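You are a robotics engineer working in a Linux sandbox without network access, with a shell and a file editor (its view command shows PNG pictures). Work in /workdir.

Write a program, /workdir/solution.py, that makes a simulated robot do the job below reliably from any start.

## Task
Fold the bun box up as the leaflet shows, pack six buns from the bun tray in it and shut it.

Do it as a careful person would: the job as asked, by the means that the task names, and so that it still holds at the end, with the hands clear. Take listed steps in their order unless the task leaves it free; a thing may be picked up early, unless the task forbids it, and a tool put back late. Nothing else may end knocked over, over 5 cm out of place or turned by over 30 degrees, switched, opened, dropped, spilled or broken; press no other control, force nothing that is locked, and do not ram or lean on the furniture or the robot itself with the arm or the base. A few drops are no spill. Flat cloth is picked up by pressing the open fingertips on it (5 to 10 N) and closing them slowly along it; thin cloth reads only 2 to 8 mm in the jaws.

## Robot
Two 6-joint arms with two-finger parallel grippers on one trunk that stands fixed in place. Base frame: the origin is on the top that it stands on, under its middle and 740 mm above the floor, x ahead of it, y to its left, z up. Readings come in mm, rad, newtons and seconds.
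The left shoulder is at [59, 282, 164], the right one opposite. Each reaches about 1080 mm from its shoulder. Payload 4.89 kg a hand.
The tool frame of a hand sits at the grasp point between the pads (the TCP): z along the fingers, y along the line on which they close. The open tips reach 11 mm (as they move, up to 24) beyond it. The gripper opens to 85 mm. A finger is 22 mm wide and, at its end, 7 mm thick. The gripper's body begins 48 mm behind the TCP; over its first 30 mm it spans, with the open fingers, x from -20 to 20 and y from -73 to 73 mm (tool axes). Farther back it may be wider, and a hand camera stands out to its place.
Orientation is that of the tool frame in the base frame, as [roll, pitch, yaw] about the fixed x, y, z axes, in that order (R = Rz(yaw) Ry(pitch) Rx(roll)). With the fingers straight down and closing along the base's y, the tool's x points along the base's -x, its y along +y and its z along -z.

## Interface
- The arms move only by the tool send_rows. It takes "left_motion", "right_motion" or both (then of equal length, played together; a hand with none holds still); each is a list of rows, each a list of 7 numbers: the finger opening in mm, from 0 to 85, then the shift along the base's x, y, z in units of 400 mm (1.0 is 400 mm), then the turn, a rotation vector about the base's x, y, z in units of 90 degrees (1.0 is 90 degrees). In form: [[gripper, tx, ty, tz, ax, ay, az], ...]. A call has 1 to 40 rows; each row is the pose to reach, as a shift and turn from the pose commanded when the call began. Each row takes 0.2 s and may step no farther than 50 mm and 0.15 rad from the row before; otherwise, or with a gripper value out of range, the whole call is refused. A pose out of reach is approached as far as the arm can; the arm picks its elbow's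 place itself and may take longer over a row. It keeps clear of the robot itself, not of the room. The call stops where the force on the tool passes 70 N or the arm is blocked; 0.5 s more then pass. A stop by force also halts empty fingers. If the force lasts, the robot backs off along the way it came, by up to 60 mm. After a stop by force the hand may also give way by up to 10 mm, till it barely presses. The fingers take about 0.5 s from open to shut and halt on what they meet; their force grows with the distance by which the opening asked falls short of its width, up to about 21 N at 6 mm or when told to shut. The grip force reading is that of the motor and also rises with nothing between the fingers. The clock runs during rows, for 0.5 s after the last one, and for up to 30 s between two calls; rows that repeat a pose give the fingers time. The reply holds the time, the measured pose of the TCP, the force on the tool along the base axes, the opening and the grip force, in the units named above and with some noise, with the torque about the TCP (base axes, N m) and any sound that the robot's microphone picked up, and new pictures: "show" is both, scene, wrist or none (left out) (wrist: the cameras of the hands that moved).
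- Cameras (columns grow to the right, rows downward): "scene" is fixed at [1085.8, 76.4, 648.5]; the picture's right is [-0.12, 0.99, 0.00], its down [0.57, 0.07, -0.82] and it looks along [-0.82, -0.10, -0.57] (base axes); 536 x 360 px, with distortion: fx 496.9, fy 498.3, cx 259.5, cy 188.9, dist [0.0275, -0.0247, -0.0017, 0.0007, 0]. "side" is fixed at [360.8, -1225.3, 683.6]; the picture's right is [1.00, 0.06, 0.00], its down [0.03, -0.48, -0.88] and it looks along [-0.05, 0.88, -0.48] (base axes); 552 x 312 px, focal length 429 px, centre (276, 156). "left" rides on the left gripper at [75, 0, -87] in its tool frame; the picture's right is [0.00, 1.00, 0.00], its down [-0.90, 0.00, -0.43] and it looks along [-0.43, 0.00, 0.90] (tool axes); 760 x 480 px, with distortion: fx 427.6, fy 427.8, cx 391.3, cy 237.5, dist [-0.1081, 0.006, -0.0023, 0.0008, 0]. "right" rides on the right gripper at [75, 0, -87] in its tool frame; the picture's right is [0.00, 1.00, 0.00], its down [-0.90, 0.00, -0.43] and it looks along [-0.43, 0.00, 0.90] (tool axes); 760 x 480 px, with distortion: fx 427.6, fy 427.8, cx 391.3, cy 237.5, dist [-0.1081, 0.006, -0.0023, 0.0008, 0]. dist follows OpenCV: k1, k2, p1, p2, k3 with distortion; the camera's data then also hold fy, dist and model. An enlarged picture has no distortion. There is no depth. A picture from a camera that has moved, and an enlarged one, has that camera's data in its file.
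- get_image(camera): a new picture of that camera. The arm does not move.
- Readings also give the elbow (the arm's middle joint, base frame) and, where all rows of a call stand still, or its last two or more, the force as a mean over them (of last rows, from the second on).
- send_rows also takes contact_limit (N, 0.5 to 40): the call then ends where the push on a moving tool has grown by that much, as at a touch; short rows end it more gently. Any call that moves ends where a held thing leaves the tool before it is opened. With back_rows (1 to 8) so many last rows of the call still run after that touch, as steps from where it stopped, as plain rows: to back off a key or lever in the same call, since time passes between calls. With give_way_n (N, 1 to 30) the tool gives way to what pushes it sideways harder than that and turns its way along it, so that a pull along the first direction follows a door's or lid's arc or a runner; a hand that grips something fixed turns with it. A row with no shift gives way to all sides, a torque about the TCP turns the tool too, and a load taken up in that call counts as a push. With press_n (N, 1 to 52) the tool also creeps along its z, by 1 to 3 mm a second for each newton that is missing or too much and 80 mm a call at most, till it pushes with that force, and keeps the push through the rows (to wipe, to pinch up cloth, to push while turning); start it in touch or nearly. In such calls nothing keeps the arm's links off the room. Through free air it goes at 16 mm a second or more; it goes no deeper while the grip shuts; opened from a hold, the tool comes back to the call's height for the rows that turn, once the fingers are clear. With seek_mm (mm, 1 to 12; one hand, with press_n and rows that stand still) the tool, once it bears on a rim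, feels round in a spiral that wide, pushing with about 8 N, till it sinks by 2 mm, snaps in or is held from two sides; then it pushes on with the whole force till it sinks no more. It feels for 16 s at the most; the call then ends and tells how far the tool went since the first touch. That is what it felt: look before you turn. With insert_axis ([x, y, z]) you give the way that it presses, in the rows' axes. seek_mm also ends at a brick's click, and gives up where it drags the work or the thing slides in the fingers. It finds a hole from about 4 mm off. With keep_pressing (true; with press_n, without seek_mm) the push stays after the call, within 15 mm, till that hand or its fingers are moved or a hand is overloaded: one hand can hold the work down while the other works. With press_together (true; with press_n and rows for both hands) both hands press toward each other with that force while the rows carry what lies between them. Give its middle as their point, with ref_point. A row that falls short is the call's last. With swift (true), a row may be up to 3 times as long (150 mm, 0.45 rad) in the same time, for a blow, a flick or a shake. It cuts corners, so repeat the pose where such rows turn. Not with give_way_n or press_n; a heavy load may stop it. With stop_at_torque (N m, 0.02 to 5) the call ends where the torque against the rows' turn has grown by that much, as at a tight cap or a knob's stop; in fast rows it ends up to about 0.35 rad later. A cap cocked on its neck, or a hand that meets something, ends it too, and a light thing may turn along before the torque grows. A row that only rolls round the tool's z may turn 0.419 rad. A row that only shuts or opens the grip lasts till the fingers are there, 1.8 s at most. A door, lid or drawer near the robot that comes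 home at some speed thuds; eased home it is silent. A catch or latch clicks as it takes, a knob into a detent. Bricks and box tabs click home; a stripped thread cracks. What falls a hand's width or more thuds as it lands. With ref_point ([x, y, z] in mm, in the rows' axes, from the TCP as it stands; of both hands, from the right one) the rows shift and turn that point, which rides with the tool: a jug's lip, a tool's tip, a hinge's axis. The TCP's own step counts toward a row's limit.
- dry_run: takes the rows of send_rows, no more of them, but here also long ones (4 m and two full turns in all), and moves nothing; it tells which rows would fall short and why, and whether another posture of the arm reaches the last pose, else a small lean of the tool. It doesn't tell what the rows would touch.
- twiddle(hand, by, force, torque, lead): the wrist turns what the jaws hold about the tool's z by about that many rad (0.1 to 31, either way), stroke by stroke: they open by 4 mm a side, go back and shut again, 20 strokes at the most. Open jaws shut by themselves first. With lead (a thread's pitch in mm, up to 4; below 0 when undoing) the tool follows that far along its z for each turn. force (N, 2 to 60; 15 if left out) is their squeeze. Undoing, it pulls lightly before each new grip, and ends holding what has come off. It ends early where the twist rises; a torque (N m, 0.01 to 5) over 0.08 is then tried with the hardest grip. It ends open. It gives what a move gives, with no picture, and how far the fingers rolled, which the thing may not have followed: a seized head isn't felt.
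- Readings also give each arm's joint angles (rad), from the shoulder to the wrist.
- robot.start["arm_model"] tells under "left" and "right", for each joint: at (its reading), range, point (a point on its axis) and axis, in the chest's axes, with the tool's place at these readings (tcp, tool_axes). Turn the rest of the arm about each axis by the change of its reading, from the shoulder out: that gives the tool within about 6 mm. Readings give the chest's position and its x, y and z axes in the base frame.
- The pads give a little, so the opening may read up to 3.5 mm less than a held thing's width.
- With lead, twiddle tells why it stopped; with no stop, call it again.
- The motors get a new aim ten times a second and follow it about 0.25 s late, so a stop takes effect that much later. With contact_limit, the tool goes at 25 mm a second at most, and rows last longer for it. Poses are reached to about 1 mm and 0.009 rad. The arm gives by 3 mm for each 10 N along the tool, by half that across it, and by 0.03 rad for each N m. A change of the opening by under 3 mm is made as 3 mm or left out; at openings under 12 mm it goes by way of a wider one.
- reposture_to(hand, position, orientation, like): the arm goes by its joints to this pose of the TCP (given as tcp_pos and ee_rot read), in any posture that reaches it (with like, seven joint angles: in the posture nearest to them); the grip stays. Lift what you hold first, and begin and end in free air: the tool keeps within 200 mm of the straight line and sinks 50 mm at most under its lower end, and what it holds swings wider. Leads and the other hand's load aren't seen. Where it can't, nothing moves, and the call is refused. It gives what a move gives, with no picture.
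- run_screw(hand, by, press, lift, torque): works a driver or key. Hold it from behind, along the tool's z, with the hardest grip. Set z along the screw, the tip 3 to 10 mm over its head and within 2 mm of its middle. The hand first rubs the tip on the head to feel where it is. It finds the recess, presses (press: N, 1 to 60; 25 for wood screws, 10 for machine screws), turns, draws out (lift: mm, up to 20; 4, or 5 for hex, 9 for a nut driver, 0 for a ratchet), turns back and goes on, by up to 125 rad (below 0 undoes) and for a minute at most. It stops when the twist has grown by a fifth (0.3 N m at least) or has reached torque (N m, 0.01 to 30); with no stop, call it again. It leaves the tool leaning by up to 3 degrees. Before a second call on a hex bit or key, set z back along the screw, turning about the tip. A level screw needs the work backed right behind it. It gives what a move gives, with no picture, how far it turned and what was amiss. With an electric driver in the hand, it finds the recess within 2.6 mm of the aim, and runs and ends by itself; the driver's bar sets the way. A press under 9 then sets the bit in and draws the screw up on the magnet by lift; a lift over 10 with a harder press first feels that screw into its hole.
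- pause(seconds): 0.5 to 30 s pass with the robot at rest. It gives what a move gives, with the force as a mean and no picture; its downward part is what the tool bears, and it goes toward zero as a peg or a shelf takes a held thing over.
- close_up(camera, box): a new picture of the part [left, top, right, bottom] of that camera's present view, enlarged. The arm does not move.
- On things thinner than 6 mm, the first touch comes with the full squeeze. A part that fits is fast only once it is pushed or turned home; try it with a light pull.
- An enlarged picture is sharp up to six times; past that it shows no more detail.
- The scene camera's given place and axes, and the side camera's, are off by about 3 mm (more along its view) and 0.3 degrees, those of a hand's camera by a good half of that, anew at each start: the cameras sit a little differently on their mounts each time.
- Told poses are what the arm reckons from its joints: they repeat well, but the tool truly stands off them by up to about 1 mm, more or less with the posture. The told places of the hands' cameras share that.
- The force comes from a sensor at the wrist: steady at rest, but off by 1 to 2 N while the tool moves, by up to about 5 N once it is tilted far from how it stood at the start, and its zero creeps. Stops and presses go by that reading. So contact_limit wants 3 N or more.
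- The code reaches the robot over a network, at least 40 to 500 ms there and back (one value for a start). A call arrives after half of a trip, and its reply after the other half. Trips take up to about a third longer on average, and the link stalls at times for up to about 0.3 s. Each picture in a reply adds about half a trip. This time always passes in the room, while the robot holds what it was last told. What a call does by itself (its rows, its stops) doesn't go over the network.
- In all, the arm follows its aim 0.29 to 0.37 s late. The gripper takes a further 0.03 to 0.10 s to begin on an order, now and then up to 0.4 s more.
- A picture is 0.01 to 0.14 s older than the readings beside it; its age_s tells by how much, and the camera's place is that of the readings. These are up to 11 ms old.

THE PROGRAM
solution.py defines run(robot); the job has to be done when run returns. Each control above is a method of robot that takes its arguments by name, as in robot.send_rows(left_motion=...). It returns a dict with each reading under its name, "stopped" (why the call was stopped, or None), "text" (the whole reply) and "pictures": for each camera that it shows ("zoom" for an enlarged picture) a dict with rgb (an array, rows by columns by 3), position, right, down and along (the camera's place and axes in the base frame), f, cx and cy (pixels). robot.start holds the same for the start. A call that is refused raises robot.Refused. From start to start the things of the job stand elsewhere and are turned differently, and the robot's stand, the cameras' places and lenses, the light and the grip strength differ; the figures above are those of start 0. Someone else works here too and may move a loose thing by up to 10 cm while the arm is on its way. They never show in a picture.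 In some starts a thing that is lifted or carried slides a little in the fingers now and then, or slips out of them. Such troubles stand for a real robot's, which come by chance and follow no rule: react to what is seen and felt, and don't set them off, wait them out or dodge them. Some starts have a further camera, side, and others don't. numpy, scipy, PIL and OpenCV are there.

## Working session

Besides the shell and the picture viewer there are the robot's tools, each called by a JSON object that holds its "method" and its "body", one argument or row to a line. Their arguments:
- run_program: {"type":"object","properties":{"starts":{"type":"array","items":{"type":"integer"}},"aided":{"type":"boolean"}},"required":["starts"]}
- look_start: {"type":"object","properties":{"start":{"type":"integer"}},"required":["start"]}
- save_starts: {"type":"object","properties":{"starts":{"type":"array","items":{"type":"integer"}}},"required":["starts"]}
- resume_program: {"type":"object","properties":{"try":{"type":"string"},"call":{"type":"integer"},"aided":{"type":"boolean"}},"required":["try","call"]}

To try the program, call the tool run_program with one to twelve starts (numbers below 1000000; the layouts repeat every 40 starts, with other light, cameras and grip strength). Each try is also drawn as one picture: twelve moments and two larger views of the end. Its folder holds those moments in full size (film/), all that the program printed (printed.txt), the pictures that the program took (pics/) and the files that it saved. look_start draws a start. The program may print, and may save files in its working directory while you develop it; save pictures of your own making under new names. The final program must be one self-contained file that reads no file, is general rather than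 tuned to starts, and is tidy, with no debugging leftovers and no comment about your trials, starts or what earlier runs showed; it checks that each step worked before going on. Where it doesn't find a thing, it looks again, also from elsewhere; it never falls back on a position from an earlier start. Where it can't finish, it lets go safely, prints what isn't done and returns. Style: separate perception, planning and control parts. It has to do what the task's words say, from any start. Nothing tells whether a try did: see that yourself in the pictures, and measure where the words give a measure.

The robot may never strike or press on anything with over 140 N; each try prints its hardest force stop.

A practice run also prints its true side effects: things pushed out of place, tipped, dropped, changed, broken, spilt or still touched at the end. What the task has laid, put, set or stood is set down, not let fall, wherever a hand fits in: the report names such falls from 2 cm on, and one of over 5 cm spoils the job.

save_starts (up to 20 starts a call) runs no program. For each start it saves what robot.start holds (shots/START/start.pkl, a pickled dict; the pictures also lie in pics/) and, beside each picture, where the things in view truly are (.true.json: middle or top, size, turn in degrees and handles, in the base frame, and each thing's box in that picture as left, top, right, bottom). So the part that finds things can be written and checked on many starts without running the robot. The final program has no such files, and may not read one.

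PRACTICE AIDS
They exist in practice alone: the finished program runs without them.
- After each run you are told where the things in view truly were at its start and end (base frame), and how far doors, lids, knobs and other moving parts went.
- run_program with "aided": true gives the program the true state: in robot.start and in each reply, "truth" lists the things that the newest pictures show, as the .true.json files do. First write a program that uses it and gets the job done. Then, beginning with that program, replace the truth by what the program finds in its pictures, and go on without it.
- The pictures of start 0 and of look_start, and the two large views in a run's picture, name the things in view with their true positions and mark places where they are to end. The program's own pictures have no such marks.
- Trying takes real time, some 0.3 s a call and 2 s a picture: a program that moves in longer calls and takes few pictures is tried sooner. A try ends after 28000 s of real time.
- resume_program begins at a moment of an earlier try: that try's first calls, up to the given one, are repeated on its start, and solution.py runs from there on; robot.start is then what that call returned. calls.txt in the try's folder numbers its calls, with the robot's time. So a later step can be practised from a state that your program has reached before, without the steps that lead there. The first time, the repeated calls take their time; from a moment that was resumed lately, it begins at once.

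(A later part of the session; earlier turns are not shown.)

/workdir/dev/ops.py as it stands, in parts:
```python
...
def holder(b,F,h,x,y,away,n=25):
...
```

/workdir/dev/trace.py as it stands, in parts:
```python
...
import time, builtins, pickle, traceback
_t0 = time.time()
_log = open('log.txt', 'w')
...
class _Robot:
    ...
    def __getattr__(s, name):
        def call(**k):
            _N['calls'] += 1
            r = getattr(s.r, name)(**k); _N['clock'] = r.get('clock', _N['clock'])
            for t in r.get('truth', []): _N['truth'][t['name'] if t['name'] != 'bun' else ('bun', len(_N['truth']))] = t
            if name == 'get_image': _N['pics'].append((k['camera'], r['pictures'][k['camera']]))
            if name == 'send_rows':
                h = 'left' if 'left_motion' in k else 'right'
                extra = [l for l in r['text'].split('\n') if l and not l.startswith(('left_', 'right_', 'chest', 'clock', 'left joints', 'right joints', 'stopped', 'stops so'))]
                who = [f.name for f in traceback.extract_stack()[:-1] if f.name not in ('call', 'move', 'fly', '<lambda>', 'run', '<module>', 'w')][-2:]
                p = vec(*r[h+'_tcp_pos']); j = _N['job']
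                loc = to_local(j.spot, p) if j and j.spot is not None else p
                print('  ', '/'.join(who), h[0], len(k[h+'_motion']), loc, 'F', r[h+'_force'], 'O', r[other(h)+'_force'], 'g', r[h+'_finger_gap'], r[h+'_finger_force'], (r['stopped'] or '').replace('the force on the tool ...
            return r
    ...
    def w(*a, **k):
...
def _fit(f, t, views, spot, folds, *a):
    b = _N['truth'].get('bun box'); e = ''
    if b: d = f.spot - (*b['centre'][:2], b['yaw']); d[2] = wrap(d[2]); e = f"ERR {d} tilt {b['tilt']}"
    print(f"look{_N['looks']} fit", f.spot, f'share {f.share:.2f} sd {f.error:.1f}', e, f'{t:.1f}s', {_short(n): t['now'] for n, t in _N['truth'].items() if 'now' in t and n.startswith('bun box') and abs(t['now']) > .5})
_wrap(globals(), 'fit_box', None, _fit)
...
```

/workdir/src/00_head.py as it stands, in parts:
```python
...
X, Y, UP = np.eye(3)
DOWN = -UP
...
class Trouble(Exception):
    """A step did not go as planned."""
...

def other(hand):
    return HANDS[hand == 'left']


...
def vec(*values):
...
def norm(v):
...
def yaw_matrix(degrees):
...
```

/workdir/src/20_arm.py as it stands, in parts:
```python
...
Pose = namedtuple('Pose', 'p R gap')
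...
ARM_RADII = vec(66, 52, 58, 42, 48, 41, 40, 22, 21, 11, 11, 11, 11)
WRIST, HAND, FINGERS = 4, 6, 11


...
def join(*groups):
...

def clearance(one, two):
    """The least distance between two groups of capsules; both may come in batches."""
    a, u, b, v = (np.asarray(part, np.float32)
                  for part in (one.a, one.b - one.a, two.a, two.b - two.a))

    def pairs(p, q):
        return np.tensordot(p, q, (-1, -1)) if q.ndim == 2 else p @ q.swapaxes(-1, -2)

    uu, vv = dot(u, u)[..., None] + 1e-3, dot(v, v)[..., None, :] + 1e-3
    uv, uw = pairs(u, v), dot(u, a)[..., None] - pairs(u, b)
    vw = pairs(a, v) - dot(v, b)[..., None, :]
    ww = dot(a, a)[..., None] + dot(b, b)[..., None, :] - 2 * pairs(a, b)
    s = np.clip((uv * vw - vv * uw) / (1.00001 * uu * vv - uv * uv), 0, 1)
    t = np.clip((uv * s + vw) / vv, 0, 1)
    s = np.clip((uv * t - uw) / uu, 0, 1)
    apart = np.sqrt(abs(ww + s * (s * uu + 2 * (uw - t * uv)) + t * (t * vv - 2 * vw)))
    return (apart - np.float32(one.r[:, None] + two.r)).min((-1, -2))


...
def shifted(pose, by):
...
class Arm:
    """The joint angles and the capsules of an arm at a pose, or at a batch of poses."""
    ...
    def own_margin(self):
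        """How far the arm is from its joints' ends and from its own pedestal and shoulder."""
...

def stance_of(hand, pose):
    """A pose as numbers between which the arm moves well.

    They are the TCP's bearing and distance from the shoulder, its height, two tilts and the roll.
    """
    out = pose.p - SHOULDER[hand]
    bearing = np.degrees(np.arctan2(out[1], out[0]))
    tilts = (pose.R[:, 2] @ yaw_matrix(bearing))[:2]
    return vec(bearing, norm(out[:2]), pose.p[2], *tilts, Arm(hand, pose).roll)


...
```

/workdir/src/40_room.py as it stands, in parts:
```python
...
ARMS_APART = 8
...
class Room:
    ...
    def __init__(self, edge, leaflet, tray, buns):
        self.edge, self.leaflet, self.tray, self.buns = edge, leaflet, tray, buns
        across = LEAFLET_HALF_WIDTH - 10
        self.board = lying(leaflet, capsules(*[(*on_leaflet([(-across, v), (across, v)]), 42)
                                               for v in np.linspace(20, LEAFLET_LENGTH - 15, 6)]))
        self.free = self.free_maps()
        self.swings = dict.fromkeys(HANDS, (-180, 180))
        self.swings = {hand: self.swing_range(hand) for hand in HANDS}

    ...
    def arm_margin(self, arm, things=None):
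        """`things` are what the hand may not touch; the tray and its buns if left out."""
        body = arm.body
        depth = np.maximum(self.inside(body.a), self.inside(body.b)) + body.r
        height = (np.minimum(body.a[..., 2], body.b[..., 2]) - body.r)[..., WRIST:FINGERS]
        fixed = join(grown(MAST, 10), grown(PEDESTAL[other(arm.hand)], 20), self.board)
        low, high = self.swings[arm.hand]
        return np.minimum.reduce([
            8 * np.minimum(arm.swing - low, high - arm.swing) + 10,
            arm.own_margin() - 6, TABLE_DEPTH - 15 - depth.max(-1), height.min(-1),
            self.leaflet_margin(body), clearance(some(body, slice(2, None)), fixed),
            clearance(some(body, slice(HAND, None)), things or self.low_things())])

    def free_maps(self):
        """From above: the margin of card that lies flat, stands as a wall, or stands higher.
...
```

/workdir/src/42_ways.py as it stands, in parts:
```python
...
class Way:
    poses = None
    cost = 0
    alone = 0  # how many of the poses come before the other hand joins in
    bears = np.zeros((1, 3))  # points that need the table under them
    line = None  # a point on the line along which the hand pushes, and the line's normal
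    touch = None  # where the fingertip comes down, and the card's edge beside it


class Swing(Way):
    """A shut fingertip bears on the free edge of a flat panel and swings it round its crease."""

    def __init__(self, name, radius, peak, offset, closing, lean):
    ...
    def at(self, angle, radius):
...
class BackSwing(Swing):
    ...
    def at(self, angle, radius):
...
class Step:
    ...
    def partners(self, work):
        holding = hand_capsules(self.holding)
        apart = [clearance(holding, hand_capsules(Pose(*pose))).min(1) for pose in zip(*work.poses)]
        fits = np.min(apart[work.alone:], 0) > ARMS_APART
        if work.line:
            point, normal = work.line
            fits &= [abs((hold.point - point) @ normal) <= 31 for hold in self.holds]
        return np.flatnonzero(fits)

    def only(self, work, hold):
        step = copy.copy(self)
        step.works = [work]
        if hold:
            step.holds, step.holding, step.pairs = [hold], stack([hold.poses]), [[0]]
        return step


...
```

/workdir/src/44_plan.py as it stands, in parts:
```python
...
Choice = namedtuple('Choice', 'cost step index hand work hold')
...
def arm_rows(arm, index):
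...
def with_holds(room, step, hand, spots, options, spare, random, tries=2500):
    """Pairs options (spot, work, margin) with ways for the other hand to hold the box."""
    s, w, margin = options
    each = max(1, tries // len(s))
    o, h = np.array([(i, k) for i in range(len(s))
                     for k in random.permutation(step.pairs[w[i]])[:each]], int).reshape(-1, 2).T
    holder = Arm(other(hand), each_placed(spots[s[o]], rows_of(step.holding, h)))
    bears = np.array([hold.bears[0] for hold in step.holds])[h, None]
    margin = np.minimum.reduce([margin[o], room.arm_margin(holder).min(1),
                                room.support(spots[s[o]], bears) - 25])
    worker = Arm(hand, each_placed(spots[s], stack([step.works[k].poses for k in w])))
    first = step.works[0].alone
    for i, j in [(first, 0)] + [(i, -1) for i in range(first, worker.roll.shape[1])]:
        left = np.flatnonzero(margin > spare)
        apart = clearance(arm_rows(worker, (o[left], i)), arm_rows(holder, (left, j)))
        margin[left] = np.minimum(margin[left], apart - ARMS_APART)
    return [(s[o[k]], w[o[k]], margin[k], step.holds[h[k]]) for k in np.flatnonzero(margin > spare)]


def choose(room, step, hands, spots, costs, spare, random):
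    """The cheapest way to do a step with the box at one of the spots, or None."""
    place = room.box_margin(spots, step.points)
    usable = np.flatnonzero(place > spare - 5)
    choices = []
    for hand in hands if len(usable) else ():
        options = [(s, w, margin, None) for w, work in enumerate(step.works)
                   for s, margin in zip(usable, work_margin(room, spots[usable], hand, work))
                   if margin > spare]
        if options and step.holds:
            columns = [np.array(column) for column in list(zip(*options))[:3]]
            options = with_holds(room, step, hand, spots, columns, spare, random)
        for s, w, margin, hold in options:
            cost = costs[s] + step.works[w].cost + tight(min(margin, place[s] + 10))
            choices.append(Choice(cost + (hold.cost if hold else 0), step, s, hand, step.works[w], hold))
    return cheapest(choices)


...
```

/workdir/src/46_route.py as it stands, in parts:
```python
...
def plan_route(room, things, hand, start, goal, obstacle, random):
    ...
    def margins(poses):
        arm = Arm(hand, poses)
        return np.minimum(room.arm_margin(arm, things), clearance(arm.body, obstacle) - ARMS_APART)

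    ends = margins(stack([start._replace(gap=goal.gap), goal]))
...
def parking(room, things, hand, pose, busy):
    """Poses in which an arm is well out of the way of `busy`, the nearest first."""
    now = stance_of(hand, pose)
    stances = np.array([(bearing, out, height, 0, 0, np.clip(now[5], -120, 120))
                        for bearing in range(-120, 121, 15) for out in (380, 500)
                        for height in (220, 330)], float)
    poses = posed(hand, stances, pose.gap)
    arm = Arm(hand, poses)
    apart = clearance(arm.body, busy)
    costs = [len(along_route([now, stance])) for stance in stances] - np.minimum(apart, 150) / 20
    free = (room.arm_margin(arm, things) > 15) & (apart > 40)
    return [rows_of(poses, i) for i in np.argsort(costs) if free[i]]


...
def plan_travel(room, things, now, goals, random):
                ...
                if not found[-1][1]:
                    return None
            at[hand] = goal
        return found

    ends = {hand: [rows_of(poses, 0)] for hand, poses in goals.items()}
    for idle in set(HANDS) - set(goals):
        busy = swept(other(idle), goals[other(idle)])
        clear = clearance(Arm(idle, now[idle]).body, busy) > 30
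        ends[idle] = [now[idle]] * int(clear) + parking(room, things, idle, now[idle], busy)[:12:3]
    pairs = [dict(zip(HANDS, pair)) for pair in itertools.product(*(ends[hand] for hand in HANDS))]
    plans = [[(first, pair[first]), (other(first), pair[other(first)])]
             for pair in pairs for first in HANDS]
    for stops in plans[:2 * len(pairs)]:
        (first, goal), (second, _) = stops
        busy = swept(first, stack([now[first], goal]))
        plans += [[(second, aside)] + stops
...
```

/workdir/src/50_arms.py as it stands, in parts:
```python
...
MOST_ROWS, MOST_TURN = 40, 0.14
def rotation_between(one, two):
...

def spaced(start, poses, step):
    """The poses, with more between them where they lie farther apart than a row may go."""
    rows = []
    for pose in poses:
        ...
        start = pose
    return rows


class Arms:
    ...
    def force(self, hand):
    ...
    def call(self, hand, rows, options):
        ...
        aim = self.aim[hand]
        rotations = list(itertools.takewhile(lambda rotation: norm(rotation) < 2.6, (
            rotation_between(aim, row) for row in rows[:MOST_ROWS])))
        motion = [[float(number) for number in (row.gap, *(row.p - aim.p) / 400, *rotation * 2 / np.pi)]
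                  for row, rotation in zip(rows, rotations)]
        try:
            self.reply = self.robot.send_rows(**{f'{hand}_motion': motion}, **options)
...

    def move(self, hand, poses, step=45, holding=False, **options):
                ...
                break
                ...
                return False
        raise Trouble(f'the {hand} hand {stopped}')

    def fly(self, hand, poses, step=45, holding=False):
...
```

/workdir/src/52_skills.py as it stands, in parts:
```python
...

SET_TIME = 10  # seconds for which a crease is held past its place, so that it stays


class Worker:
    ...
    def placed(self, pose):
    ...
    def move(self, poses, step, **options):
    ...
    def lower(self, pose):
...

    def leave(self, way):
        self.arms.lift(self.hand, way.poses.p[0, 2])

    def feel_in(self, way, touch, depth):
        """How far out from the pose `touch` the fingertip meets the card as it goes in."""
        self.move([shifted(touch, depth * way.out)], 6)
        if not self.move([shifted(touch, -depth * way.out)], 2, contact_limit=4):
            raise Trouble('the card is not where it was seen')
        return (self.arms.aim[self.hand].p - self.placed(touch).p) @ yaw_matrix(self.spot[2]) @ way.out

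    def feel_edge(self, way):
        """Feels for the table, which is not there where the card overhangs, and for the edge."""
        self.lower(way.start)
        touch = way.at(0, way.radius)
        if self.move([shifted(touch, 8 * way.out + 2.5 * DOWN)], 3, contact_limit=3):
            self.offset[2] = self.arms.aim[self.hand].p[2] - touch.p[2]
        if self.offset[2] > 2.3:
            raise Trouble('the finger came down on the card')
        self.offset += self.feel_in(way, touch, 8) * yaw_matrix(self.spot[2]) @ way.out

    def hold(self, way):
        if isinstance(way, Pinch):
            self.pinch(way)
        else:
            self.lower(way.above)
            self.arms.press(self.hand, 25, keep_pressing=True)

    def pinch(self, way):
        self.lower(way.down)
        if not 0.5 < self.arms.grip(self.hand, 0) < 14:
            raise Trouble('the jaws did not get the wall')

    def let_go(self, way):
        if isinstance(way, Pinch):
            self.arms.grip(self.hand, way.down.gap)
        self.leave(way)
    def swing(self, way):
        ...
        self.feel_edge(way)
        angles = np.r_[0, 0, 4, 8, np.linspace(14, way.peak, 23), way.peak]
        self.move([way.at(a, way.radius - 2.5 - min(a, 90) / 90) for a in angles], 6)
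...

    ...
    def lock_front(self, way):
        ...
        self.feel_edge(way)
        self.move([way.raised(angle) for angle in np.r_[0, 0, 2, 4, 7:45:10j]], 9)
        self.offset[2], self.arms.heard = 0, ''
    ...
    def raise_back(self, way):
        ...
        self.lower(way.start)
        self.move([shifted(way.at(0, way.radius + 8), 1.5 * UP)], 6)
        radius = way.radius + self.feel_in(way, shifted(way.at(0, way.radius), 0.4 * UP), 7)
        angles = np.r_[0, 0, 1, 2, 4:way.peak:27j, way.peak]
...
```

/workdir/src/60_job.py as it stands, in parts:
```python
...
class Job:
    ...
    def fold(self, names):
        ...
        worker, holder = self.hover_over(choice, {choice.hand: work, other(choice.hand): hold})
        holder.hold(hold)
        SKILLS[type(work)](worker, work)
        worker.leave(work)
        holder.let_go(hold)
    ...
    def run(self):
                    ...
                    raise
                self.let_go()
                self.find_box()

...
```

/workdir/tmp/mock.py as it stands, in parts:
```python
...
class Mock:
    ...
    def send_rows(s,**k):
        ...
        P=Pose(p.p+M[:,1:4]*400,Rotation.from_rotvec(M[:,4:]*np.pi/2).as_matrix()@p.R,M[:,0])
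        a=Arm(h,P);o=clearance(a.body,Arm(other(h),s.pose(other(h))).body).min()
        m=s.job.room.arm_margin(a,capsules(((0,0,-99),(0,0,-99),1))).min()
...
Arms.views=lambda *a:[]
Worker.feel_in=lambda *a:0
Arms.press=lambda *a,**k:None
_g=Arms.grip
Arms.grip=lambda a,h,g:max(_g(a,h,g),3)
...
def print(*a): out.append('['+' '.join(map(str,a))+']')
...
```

```bash
cd /workdir && python3 - <<'E'
import re
def sub(f,a,b,n=1):
    s=open('src/'+f).read(); assert s.count(a)>=1,(f,a); s=s.replace(a,b) if n==0 else s.replace(a,b,n); open('src/'+f,'w').write(s)
sub('20_arm.py','def clearance(one, two):','def clearance(one, two, extra=0):')
sub('20_arm.py','''    return (apart - np.float32(one.r[:, None] + two.r)).min((-1, -2))
''','''    return (apart - np.float32(one.r[:, None] + two.r + extra)).min((-1, -2))


def arm_clearance(one, two):
    """The clearance of two arms as their controller sees it; `two` may hold several poses."""
    palm = np.outer(np.arange(len(ARM_RADII)) <= HAND, np.eye(len(ARM_RADII))[HAND + 1]) * 16
    extra = KEPT_FREE[:, None] + KEPT_FREE + palm + palm.T
    return clearance(one, two, np.tile(extra, len(two.r) // len(ARM_RADII)))
''')
sub('20_arm.py','WRIST, HAND, FINGERS = 4, 6, 11\n','KEPT_FREE = vec(21, 24, 42, 12, 17, 0, 4, 0, 0, 0, 0, 0, 0)  # between the arms, beyond these radii\nWRIST, HAND, FINGERS = 4, 6, 11\n')
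sub('20_arm.py','\n\n\n\ndef stance_of','\n\ndef stance_of')
sub('44_plan.py','''        apart = clearance(arm_rows(worker, (o[left], i)), arm_rows(holder, (left, j)))
        margin[left] = np.minimum(margin[left], apart - ARMS_APART)''','''        apart = arm_clearance(arm_rows(worker, (o[left], i)), arm_rows(holder, (left, j)))
        margin[left] = np.minimum(margin[left], apart - ARMS_APART - room.caution)''')
sub('44_plan.py','''            choices.append(Choice(cost + (hold.cost if hold else 0), step, s, hand, step.works[w], hold))''','''            if hold:
                cost += hold.cost + step.works[w].beside(hold) / 2
            choices.append(Choice(cost, step, s, hand, step.works[w], hold))''')
sub('42_ways.py','''    touch = None  # where the fingertip comes down, and the card's edge beside it
''','''    touch = None  # where the fingertip comes down, and the card's edge beside it

    def beside(self, hold):
        """How far the push passes by the place at which the other hand holds."""
        return abs((hold.point - self.line[0]) @ self.line[1]) if self.line else 0
''')
sub('42_ways.py','''        if work.line:
            point, normal = work.line
            fits &= [abs((hold.point - point) @ normal) <= 31 for hold in self.holds]
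        return np.flatnonzero(fits)''','''        return np.flatnonzero(fits & [work.beside(hold) <= 31 for hold in self.holds])''')
sub('40_room.py',"        self.free = self.free_maps()\n","        self.free = self.free_maps()\n        self.caution = 0  # grows while the controller finds the arms too close\n")
sub('40_room.py',"arm.own_margin() - 6,","arm.own_margin() - 6 - self.caution / 2,")
sub('46_route.py',"        return np.minimum(room.arm_margin(arm, things), clearance(arm.body, obstacle) - ARMS_APART)","        return np.minimum(room.arm_margin(arm, things),\n                          arm_clearance(arm.body, obstacle) - ARMS_APART - room.caution)")
sub('46_route.py',"    apart = clearance(arm.body, busy)","    apart = arm_clearance(arm.body, busy)")
sub('46_route.py',"clear = clearance(Arm(idle, now[idle]).body, busy) > 30","clear = arm_clearance(Arm(idle, now[idle]).body, busy) > 30")
sub('00_head.py','''def other(hand):''','''class Blocked(Trouble):
    """The arms' controller will not go there."""


def other(hand):''')
sub('50_arms.py','''def spaced(''','''def as_rows(start, poses):
    return [[float(number) for number in (pose.gap, *(pose.p - start.p) / 400,
                                          *rotation_between(start, pose) * 2 / np.pi)]
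            for pose in poses]


def spaced(''')
sub('50_arms.py','''        rotations = list(itertools.takewhile(lambda rotation: norm(rotation) < 2.6, (
            rotation_between(aim, row) for row in rows[:MOST_ROWS])))
        motion = [[float(number) for number in (row.gap, *(row.p - aim.p) / 400, *rotation * 2 / np.pi)]
                  for row, rotation in zip(rows, rotations)]
''','''        motion = as_rows(aim, itertools.takewhile(
            lambda row: norm(rotation_between(aim, row)) < 2.6, rows[:MOST_ROWS]))
''')
sub('50_arms.py','''        raise Trouble(f'the {hand} hand {stopped}')
''','''        raise (Blocked if stopped == 'out of reach' else Trouble)(f'the {hand} hand: {stopped}')

    def try_out(self, hand, poses):
        """Makes sure, without moving, that the hand can go through the poses."""
        rows = spaced(self.aim[hand], poses, 20)
        rows = [rows[int(i)] for i in np.linspace(0, len(rows) - 1, min(len(rows), MOST_ROWS))]
        if 'fall short' in self.robot.dry_run(**{f'{hand}_motion': as_rows(self.aim[hand], rows)})['text']:
            raise Blocked(f'the {hand} hand would not get through')
''')
s=open('src/52_skills.py').read()
a=s.index('    def feel_in(');b=s.index('    def hold(')
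s=s[:a]+'''    def feel_in(self, way, touch, depth):
        """Goes in, by up to `depth` past the pose `touch`. Gives how far out the card is met."""
        if not self.move([shifted(touch, -depth * way.out)], 2, contact_limit=4):
            raise Trouble('the card is not where it was seen')
        return (self.arms.aim[self.hand].p - self.placed(touch).p) @ self.outward(way)

    def outward(self, way):
        return yaw_matrix(self.spot[2]) @ way.out

    def feel_edge(self, way):
        """Feels for the table, which is not there where the card overhangs, and bears on the edge."""
        self.lower(way.start)
        touch = way.at(0, way.radius)
        on_table = self.move([shifted(touch, 8 * way.out + 2.5 * DOWN)], 3, contact_limit=3)
        self.offset[2] = self.arms.aim[self.hand].p[2] - touch.p[2] + 0.3 * on_table
        if self.offset[2] > 2.3:
            raise Trouble('the finger came down on the card')
        self.move([shifted(touch, 8 * way.out)] * 2, 6)
        free = self.arms.force(self.hand)
        for _ in range(4):
            out = self.feel_in(way, touch, 8)
            for past in (2, 3, 4):
                self.move([shifted(touch, (out - past) * way.out)] * 3, 6)
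                push = (self.arms.force(self.hand) - free) @ self.outward(way)
                if push > EDGE_PUSH:
                    self.offset += (out - past + 2.5) * self.outward(way)
                    return
                if push < past:
                    break
        raise Trouble('the finger gets no hold on the edge')

'''+s[b:]
s=s.replace("so that it stays\n","so that it stays\nEDGE_PUSH = 8  # newtons on a flat panel's edge, for friction to lift it\n")
s=s.replace("np.r_[0, 0, 4, 8, np.linspace(14","np.r_[0, 3, 6, 10, np.linspace(14").replace("np.r_[0, 0, 2, 4, 7:45:10j]","np.r_[0, 1.5, 3, 5, 7:45:10j]")
s=s.replace('''        self.move([shifted(way.at(0, way.radius + 8), 1.5 * UP)], 6)
        radius = way.radius + self.feel_in(way, shifted(way.at(0, way.radius), 0.4 * UP), 7)''','''        self.move([shifted(way.at(0, way.radius + 8), 1.5 * UP)] * 2, 6)
        radius = way.radius + self.feel_in(way, shifted(way.at(0, way.radius), 1.5 * UP), 7)''')
s=s.replace('''    def leave(self, way):''','''    def try_out(self, way):
        self.arms.try_out(self.hand, [self.placed(Pose(*pose)) for pose in zip(*way.poses)])

    def leave(self, way):''')
open('src/52_skills.py','w').write(s)
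sub('60_job.py',"        holder.hold(hold)\n","        holder.hold(hold)\n        worker.try_out(work)\n")
sub('60_job.py',"                step()\n","                step()\n                self.room.caution = 0\n")
sub('60_job.py',"                self.let_go()\n","                self.room.caution += 8 * isinstance(trouble, Blocked)\n                self.let_go()\n")
s=open('dev/trace.py').read()
s=s.replace("            if name == 'get_image':","            if name == 'dry_run' and 'short' in r['text']: print('DRY', r['text'][:250])\n            if name == 'get_image':")
s=s.replace("_N['calls'] += 1","_N['calls'] += name != 'dry_run' or _DRY").replace("_t0 = time.time()","_t0 = time.time(); _DRY = 1")
s=s.replace("if 'now' in t and n.startswith","if 'now' in t and n.startswith")
open('dev/trace.py','w').write(s)
s=open('tmp/mock.py').read()
s=s.replace("Worker.feel_in=lambda *a:0","Worker.feel_in=lambda *a:0\nWorker.feel_edge=lambda w,way:w.lower(way.start)\nMock.dry_run=lambda s,**k:{'text':''}").replace("o=clearance(","o=arm_clearance(")
open('tmp/mock.py','w').write(s)
E
grep -c dry_run runs/046_start6/calls.txt; tail -1 runs/046_start6/calls.txt
cat > sum <<'E'
#!/bin/bash
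# ./sum RUN : digest of each start's log
cd /workdir; for d in runs/$1_*; do echo "== $d: $(grep -c . $d/log.txt) lines, $(tail -1 $d/log.txt | cut -c1-30)"; grep -h -E "Trying|Not done|Error|PLAN|DRY|  File" $d/log.txt | sed -E 's/\|[0-9]+\|[0-9]+\]/]/; s/PLAN //; s/ cost ([0-9]+) lean ([0-9]+).*\) \[\] .*/ c\1/; s/ cost ([0-9]+) lean ([0-9]+) (None|\(array[^)]*\), [0-9]+\))/ c\1/; s/array//g; s/ +/ /g; s/left/l/g; s/right/r/g; s/Trying again:/!!/' | cut -c1-${2:-150} | tr '\n' ' '; echo; done
E
chmod +x sum; ./mkd; timeout 300 bash tmp/all.sh tmp/mock.py 8 22
```

```text
575
641 323.0 s dry_run
8 lw-r rw-l lfe-r rfe-l rbe-l >l(426,-179,115) lbe-r fr-l rwi-l lwi-r >l(451,-129,95) fl-r ba-r bu-l bu-l bu-l bu-l bu-l bu-r >l(401,-129,85) li-l | 191 calls 630s sim, 26s cpu []
22 lw-r rw-l lfe-l lbe-r >l(361,159,111) rfe-l >l(411,109,116) rbe-r >l(411,109,121) fr-l lwi-r fl-r rwi-l ba-r bu-l bu-l bu-l bu-l bu-l bu-l li-l | 187 calls 622s sim, 28s cpu []
```

{"method": "run_program", "body": {
  "starts": [6,2,22,27],
  "aided": true
}}

```text
start 6: the program ran to its end; ended at 592 s after 368 calls; force stops 1, the hardest at 70 N; side effects: bun box is still touched; picture: runs/047_start6/film.png
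truly, at the start (base frame, mm): bun box middle [335.0, -95.0, 2.0], turned 91.0 degrees; bun middle [320.0, 281.0, 18.0], turned -164.0 degrees; bun box inside top [334.0, -95.0, 3.0], turned 91.0 degrees; bun middle [261.0, 168.0, 18.0], turned 129.0 degrees; bun middle [148.0, 226.0, 18.0], turned -72.0 degrees; bun middle [234.0, 254.0, 18.0], turned 62.0 degrees; bun middle [347.0, 195.0, 18.0], turned -97.0 degrees; bun middle [176.0, 140.0, 18.0], turned -5.0 degrees; bun box right front ear middle [433.0, 32.0, 2.0], turned to -0.0 degrees (shut 90.0, open 0.0); bun box wall top middle [464.0, -92.0, 2.0], turned to -0.0 degrees (shut 90.0, open 0.0); bun box inner wall middle [492.0, -92.0, 2.0], turned to -0.0 degrees (shut 90.0, open 0.0); bun box front wall middle [435.0, -93.0, 2.0], turned to -0.0 degrees (shut 90.0, open 0.0); bun box right side middle [333.0, 29.0, 2.0], turned to 0.0 degrees (shut 90.0, open 0.0); bun box left front ear middle [438.0, -217.0, 2.0], turned to -0.0 degrees (shut 90.0, open 0.0); bun box right back ear middle [233.0, 27.0, 2.0], turned to 0.0 degrees (shut 90.0, open 0.0); bun box back wall middle [236.0, -97.0, 2.0], turned to -0.0 degrees (shut 90.0, open 0.0)
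truly, at the end (base frame, mm): bun box middle [387.0, -69.0, 1.0], turned 102.0 degrees; bun middle [320.0, 281.0, 18.0], turned -164.0 degrees; bun box inside top [385.0, -69.0, 3.0], turned 102.0 degrees; bun middle [261.0, 168.0, 18.0], turned 129.0 degrees; bun middle [148.0, 226.0, 18.0], turned -72.0 degrees; bun middle [234.0, 254.0, 18.0], turned 62.0 degrees; bun middle [347.0, 195.0, 18.0], turned -97.0 degrees; bun middle [176.0, 140.0, 18.0], turned -5.0 degrees; bun box back wall middle [289.0, -89.0, 1.0], turned to 0.1 degrees (shut 90.0, open 0.0); bun box right back ear middle [301.0, -15.0, 27.0], turned to 85.6 degrees (shut 90.0, open 0.0); bun box left back ear middle [329.0, -153.0, 27.0], turned to 84.5 degrees (shut 90.0, open 0.0); bun box left side middle [407.0, -166.0, 27.0], turned to 90.0 degrees (shut 90.0, open 0.0); bun box right side middle [367.0, 28.0, 27.0], turned to 90.0 degrees (shut 90.0, open 0.0); bun box inner wall middle [453.0, -55.0, 28.0], turned to 92.0 degrees (shut 90.0, open 0.0); bun box front wall middle [460.0, -54.0, 27.0], turned to 89.4 degrees (shut 90.0, open 0.0); bun box wall top middle [456.0, -54.0, 53.0], turned to 87.2 degrees (shut 90.0, open 0.0)
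truly, parts that move: bun box right front ear turns from 90 (shut) to 0 (open) degrees: -0 at the start, -63.7 to 143.7 on the way, 89.6 at the end; bun box wall top turns from 90 (shut) to 0 (open) degrees: -0 at the start, -0 to 97.9 on the way, 87.2 at the end; bun box inner wall turns from 90 (shut) to 0 (open) degrees: -0 at the start, -0 to 99.4 on the way, 92 at the end; bun box front wall turns from 90 (shut) to 0 (open) degrees: -0 at the start, -0 to 90.4 on the way, 89.4 at the end; bun box right side turns from 90 (shut) to 0 (open) degrees: 0 at the start, 0 to 156.3 on the way, 90 at the end; bun box left front ear turns from 90 (shut) to 0 (open) degrees: -0 at the start, -63 to 143 on the way, 89.6 at the end; bun box right back ear turns from 90 (shut) to 0 (open) degrees: 0 at the start, -63.7 to 144.3 on the way, 85.6 at the end; bun box back wall turns from 90 (shut) to 0 (open) degrees: -0 at the start, -0.3 to 0.2 on the way, 0.1 at the end

start 2: the program ran to its end; ended at 1052 s after 486 calls; force stops 0; side effects: bun box front is still touched; bun box inner is still touched; bun box flap is still touched; picture: runs/047_start2/film.png
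truly, at the start (base frame, mm): bun box middle [398.0, -159.0, 2.0], turned 87.0 degrees; bun middle [301.0, 208.0, 18.0], turned 84.0 degrees; bun box inside top [396.0, -159.0, 3.0], turned 87.0 degrees; bun middle [221.0, 249.0, 18.0], turned -50.0 degrees; bun middle [423.0, 247.0, 18.0], turned 151.0 degrees; bun middle [343.0, 288.0, 18.0], turned 17.0 degrees; bun middle [381.0, 167.0, 18.0], turned -142.0 degrees; bun middle [263.0, 329.0, 18.0], turned -117.0 degrees; bun box right front ear middle [504.0, -39.0, 2.0], turned to -0.0 degrees (shut 90.0, open 0.0); bun box inner wall middle [555.0, -166.0, 2.0], turned to -0.0 degrees (shut 90.0, open 0.0); bun box wall top middle [526.0, -165.0, 2.0], turned to -0.0 degrees (shut 90.0, open 0.0); bun box front wall middle [498.0, -164.0, 2.0], turned to -0.0 degrees (shut 90.0, open 0.0); bun box right side middle [404.0, -34.0, 2.0], turned to 0.0 degrees (shut 90.0, open 0.0); bun box right back ear middle [305.0, -30.0, 2.0], turned to 0.0 degrees (shut 90.0, open 0.0); bun box left front ear middle [492.0, -288.0, 2.0], turned to -0.0 degrees (shut 90.0, open 0.0); bun box back wall middle [298.0, -154.0, 2.0], turned to -0.0 degrees (shut 90.0, open 0.0)
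truly, at the end (base frame, mm): bun box middle [395.0, -59.0, 2.0], turned 68.0 degrees; bun middle [301.0, 208.0, 18.0], turned 84.0 degrees; bun box inside top [393.0, -58.0, 3.0], turned 68.0 degrees; bun middle [221.0, 249.0, 18.0], turned -50.0 degrees; bun middle [423.0, 247.0, 18.0], turned 151.0 degrees; bun middle [343.0, 288.0, 18.0], turned 17.0 degrees; bun middle [381.0, 167.0, 18.0], turned -142.0 degrees; bun middle [263.0, 329.0, 18.0], turned -117.0 degrees; bun box left front ear middle [434.0, -150.0, 27.0], turned to 89.6 degrees (shut 90.0, open 0.0); bun box wall top middle [460.0, -86.0, 53.0], turned to 82.6 degrees (shut 90.0, open 0.0); bun box inner wall middle [458.0, -84.0, 29.0], turned to 97.9 degrees (shut 90.0, open 0.0); bun box front wall middle [464.0, -87.0, 27.0], turned to 89.7 degrees (shut 90.0, open 0.0); bun box left side middle [357.0, -151.0, 27.0], turned to 89.9 degrees (shut 90.0, open 0.0); bun box lid middle [230.0, 9.0, 45.0], turned to 39.2 degrees (shut 90.0, open 0.0); bun box lid flap middle [193.0, 24.0, 105.0], turned to 89.8 degrees (shut 90.0, open 0.0); bun box right front ear middle [487.0, -21.0, 27.0], turned to 89.6 degrees (shut 90.0, open 0.0)
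truly, parts that move: bun box right front ear turns from 90 (shut) to 0 (open) degrees: -0 at the start, -62.8 to 143.7 on the way, 89.6 at the end; bun box inner wall turns from 90 (shut) to 0 (open) degrees: -0 at the start, -0 to 109.1 on the way, 97.9 at the end; bun box wall top turns from 90 (shut) to 0 (open) degrees: -0 at the start, -0 to 97 on the way, 82.6 at the end; bun box front wall turns from 90 (shut) to 0 (open) degrees: -0 at the start, -0 to 90.4 on the way, 89.7 at the end; bun box right side turns from 90 (shut) to 0 (open) degrees: 0 at the start, 0 to 156.1 on the way, 89.9 at the end; bun box right back ear turns from 90 (shut) to 0 (open) degrees: 0 at the start, -62.8 to 142 on the way, 83.9 at the end; bun box left front ear turns from 90 (shut) to 0 (open) degrees: -0 at the start, -68.1 to 147.3 on the way, 89.6 at the end; bun box back wall turns from 90 (shut) to 0 (open) degrees: -0 at the start, -0.3 to 0.2 on the way, -0 at the end

start 22: the program ran to its end; ended at 1167 s after 550 calls; force stops 0; side effects: bun box is still touched; picture: runs/047_start22/film.png
truly, at the start (base frame, mm): bun box middle [311.0, 159.0, 2.0], turned 121.0 degrees; bun middle [361.0, 640.0, 18.0], turned 2.0 degrees; bun box inside top [310.0, 158.0, 3.0], turned 121.0 degrees; bun middle [444.0, 480.0, 18.0], turned 94.0 degrees; bun middle [281.0, 599.0, 18.0], turned -65.0 degrees; bun middle [402.0, 560.0, 18.0], turned -132.0 degrees; bun middle [364.0, 439.0, 18.0], turned 27.0 degrees; bun middle [323.0, 519.0, 18.0], turned 161.0 degrees; bun box left front ear middle [461.0, 103.0, 2.0], turned to -0.0 degrees (shut 90.0, open 0.0); rye starter jar middle [140.0, 1095.0, 49.0], turned 90.0 degrees; wheat name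 plate middle [215.0, 1095.0, 28.0], turned 90.0 degrees; spelt name plate middle [270.0, 1095.0, 28.0], turned 90.0 degrees; bun box left side middle [375.0, 52.0, 2.0], turned to 0.0 degrees (shut 90.0, open 0.0); wheat starter jar middle [45.0, 1095.0, 49.0], turned 90.0 degrees; parts board middle [145.0, 1145.0, 10.0], turned 90.0 degrees; bun box wall top middle [422.0, 225.0, 2.0], turned to -0.0 degrees (shut 90.0, open 0.0)
truly, at the end (base frame, mm): bun box middle [391.0, 105.0, 1.0], turned 115.0 degrees; bun middle [361.0, 640.0, 18.0], turned 2.0 degrees; bun box inside top [389.0, 105.0, 3.0], turned 115.0 degrees; bun middle [444.0, 480.0, 18.0], turned 94.0 degrees; bun middle [281.0, 599.0, 18.0], turned -65.0 degrees; bun middle [402.0, 560.0, 18.0], turned -132.0 degrees; bun middle [364.0, 439.0, 18.0], turned 27.0 degrees; bun middle [323.0, 519.0, 18.0], turned 161.0 degrees; bun box front wall middle [481.0, 148.0, 2.0], turned to 0.3 degrees (shut 90.0, open 0.0); bun box left front ear middle [485.0, 72.0, 27.0], turned to 88.8 degrees (shut 90.0, open 0.0); bun box wall top middle [508.0, 160.0, 2.0], turned to 0.2 degrees (shut 90.0, open 0.0); bun box back wall middle [301.0, 63.0, 2.0], turned to 0.1 degrees (shut 90.0, open 0.0); bun box right back ear middle [294.0, 139.0, 28.0], turned to 84.0 degrees (shut 90.0, open 0.0); bun box left back ear middle [355.0, 10.0, 27.0], turned to 85.0 degrees (shut 90.0, open 0.0); bun box right front ear middle [428.0, 200.0, 28.0], turned to 84.1 degrees (shut 90.0, open 0.0); bun box inner wall middle [533.0, 172.0, 2.0], turned to 0.4 degrees (shut 90.0, open 0.0)
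truly, parts that move: bun box left front ear turns from 90 (shut) to 0 (open) degrees: -0 at the start, -65.6 to 149.9 on the way, 88.8 at the end; bun box left side turns from 90 (shut) to 0 (open) degrees: 0 at the start, 0 to 156.9 on the way, 89.3 at the end; bun box wall top turns from 90 (shut) to 0 (open) degrees: -0 at the start, -0.7 to 0.3 on the way, 0.2 at the end; bun box inner wall turns from 90 (shut) to 0 (open) degrees: -0 at the start, -0.8 to 0.4 on the way, 0.4 at the end; bun box front wall turns from 90 (shut) to 0 (open) degrees: -0 at the start, -0.1 to 0.8 on the way, 0.3 at the end; bun box left back ear turns from 90 (shut) to 0 (open) degrees: 0 at the start, -65.6 to 144.6 on the way, 85 at the end; bun box left lid wing turns from 90 (shut) to 0 (open) degrees: 0 at the start, 0 to 0.1 on the way, 0.1 at the end; bun box back wall turns from 90 (shut) to 0 (open) degrees: -0 at the start, -0 to 0.2 on the way, 0.1 at the end

start 27: the program ran to its end; ended at 718 s after 386 calls; force stops 0; side effects: bun box is still touched; picture: runs/047_start27/film.png
truly, at the start (base frame, mm): bun box middle [159.0, -59.0, 2.0], turned 34.0 degrees; bun middle [367.0, 136.0, 18.0], turned 21.0 degrees; bun box inside top [158.0, -57.0, 3.0], turned 34.0 degrees; bun middle [415.0, 254.0, 18.0], turned -46.0 degrees; bun middle [497.0, 290.0, 18.0], turned -180.0 degrees; bun middle [533.0, 207.0, 18.0], turned 113.0 degrees; bun middle [332.0, 219.0, 18.0], turned 88.0 degrees; bun middle [450.0, 172.0, 18.0], turned -113.0 degrees; bun box right front ear middle [318.0, -71.0, 2.0], turned to -0.0 degrees (shut 90.0, open 0.0); bun tray middle [432.0, 213.0, 6.0], turned 113.0 degrees; bun box right side middle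 [262.0, 12.0, 2.0], turned to 0.0 degrees (shut 90.0, open 0.0); bun box right back ear middle [206.0, 94.0, 2.0], turned to 0.0 degrees (shut 90.0, open 0.0); bun box front wall middle [215.0, -141.0, 2.0], turned to -0.0 degrees (shut 90.0, open 0.0); bun box wall top middle [232.0, -165.0, 2.0], turned to -0.0 degrees (shut 90.0, open 0.0); bun box inner wall middle [247.0, -188.0, 2.0], turned to -0.0 degrees (shut 90.0, open 0.0); wheat name plate middle [750.0, 728.0, 28.0], turned 45.0 degrees
truly, at the end (base frame, mm): bun box middle [288.0, -58.0, 1.0], turned 50.0 degrees; bun middle [367.0, 136.0, 18.0], turned 21.0 degrees; bun box inside top [287.0, -57.0, 3.0], turned 50.0 degrees; bun middle [415.0, 254.0, 18.0], turned -46.0 degrees; bun middle [497.0, 290.0, 18.0], turned -180.0 degrees; bun middle [533.0, 207.0, 18.0], turned 113.0 degrees; bun middle [332.0, 219.0, 18.0], turned 88.0 degrees; bun middle [450.0, 172.0, 18.0], turned -113.0 degrees; bun box back wall middle [212.0, 7.0, 1.0], turned to 0.1 degrees (shut 90.0, open 0.0); bun box right back ear middle [277.0, 44.0, 27.0], turned to 84.2 degrees (shut 90.0, open 0.0); bun box wall top middle [370.0, -127.0, 43.0], turned to 55.2 degrees (shut 90.0, open 0.0); bun box left back ear middle [187.0, -64.0, 27.0], turned to 84.8 degrees (shut 90.0, open 0.0); bun box front wall middle [358.0, -116.0, 21.0], turned to 48.5 degrees (shut 90.0, open 0.0); bun box right side middle [352.0, 18.0, 27.0], turned to 90.5 degrees (shut 90.0, open 0.0); bun box inner wall middle [353.0, -112.0, 59.0], turned to 47.2 degrees (shut 90.0, open 0.0); bun box left side middle [225.0, -133.0, 27.0], turned to 90.5 degrees (shut 90.0, open 0.0)
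truly, parts that move: bun box right front ear turns from 90 (shut) to 0 (open) degrees: -0 at the start, -65.5 to 146.6 on the way, 87.5 at the end; bun box right side turns from 90 (shut) to 0 (open) degrees: 0 at the start, 0 to 156.8 on the way, 90.5 at the end; bun box right back ear turns from 90 (shut) to 0 (open) degrees: 0 at the start, -65.4 to 142.7 on the way, 84.2 at the end; bun box front wall turns from 90 (shut) to 0 (open) degrees: -0 at the start, -0 to 90.5 on the way, 48.5 at the end; bun box wall top turns from 90 (shut) to 0 (open) degrees: -0 at the start, -0.1 to 97.7 on the way, 55.2 at the end; bun box inner wall turns from 90 (shut) to 0 (open) degrees: -0 at the start, -0.6 to 90.3 on the way, 47.2 at the end; bun box right lid wing turns from 90 (shut) to 0 (open) degrees: 0 at the start, 0 to 0 on the way, 0 at the end; bun box back wall turns from 90 (shut) to 0 (open) degrees: -0 at the start, -0 to 0.3 on the way, 0.1 at the end
```

```bash
cd /workdir; cat > sum <<'E'
#!/usr/bin/env python3
"""./sum RUN : digest of each start's log"""
import sys,glob,re,itertools
for d in sorted(glob.glob(f'/workdir/runs/{sys.argv[1]}_*')):
    L=open(d+'/log.txt').read().split('\n');out=[]
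    for l in L:
        m=re.match(r'\[(\d+)\|(\d+)\|(\d+)\] (.*)',l);c,t=(m[1],m[4]) if m else ('',l)
        if t.startswith('PLAN'):
            n=re.match(r'PLAN (.*) (left|right) cost',t);k=len(re.findall(r"\('(?:left|right)'",t))
            out.append((c,'>'*k+''.join(w[0] for w in n[1].split())+(n[1][-3] if 'wing' in n[1] else n[1][1] if ' ' not in n[1] else '')+'-'+n[2][0]))
        elif re.match('Trying|Not done|DRY|.*Error|  File',t): out.append((c,'\n  !'+t.replace('Trying again: ','').replace('the ','')[:110]+f' @{c}\n '))
    s=' '.join(f'{n}' if '!' in n else f'{n}@{c}' for c,n in out)
    if len(sys.argv)<3 and s.count('!')>4: s='!'.join(s.split('!')[:5])+f'... {s.count("!")} troubles'
    print('==',d.split('/')[-1],L[-2][:25],s)
E
./sum 047; cat > lg <<'E'
#!/usr/bin/env python3
"""./lg RUN_startN FROM TO : log lines of these calls"""
import sys,re
a,b=int(sys.argv[2]),int(sys.argv[3])
for l in open(f'/workdir/runs/{sys.argv[1]}/log.txt'):
    m=re.match(r'\[(\d+)\|(\d+)\|(\d+)\] +(.*)',l)
    if m and a<=int(m[1])<=b and 'STATE' not in l and (len(sys.argv)<5 or re.search(sys.argv[4],l)):
        t=re.sub(r' +',' ',m[4]).replace(', ',',').replace('[ ','[').replace(' ]',']').replace("'",'')
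        t=re.sub(r'stopped in row (\d+) \(\w+ hand\)',r'r\1',t);t=re.sub(r' O \[[^]]*\]',lambda o:'' if max(map(lambda x:abs(float(x)),o[0][4:-1].split(',')))<3 else ' O'+str([round(float(x)) for x in o[0][4:-1].split(',')]).replace(' ',''),t)
        print(m[1],re.sub(r'^\w+/','',t)[:230])
E
chmod +x lg
```

```text
== 047_start2 [486|1051|1255] END lw-r@11 rw-l@32 lfe-l@53 rfe-l@70 rbe-l@88 lbe-r@106 fr-r@123 fl-r@153 rwi-l@176 
  !right wing has not stayed. @198
  rwi-l@202 
  !right wing has not stayed. @223
  rwi-l@227 >lwi-r@250 ba-l@288 
  !back has not stayed. @309
  ba-l@312 
  !back has not stayed. @332
  ba-l@335 
  ... 14 troubles
== 047_start22 [550|1166|1351] END lw-r@11 rw-l@33 
  !right wall has not stayed. @54
  rw-l@58 lfe-l@80 lbe-r@97 >rfe-l@114 >rbe-r@144 fr-l@176 
  !left hand finds nothing to press on. @203
  fr-r@208 
  !front wall did not lock. @236
  fr-r@241 
  !front wall did not lock. @269
  fr-l@274 
  ... 14 troubles
== 047_start27 [386|718|863] END rw-l@11 >lw-r@34 rfe-l@70 rbe-l@87 >lbe-r@104 lfe-r@134 fr-r@151 
  !front wall did not lock. @176
  fr-r@181 
  !card is not where it was seen. @193
  fr-r@198 
  !card is not where it was seen. @210
  fr-r@215 
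  !card is not where it was seen. @227
  fr-r@232 
  ... 14 troubles
== 047_start6 [368|592|755] END lw-r@11 
  !right hand: stopped in row 3 (right hand): force on tool passed its limit at 70 N (readings are from after sto @21
  lw-r@26 rw-l@48 lfe-l@71 rfe-l@89 rbe-l@106 >lbe-r@123 fr-l@154 
  !front wall did not lock. @181
  fr-l@186 
  !card is not where it was seen. @198
  fr-l@203 
  !card is not where it was seen. @215
  fr-l@220 
  ... 14 troubles
```

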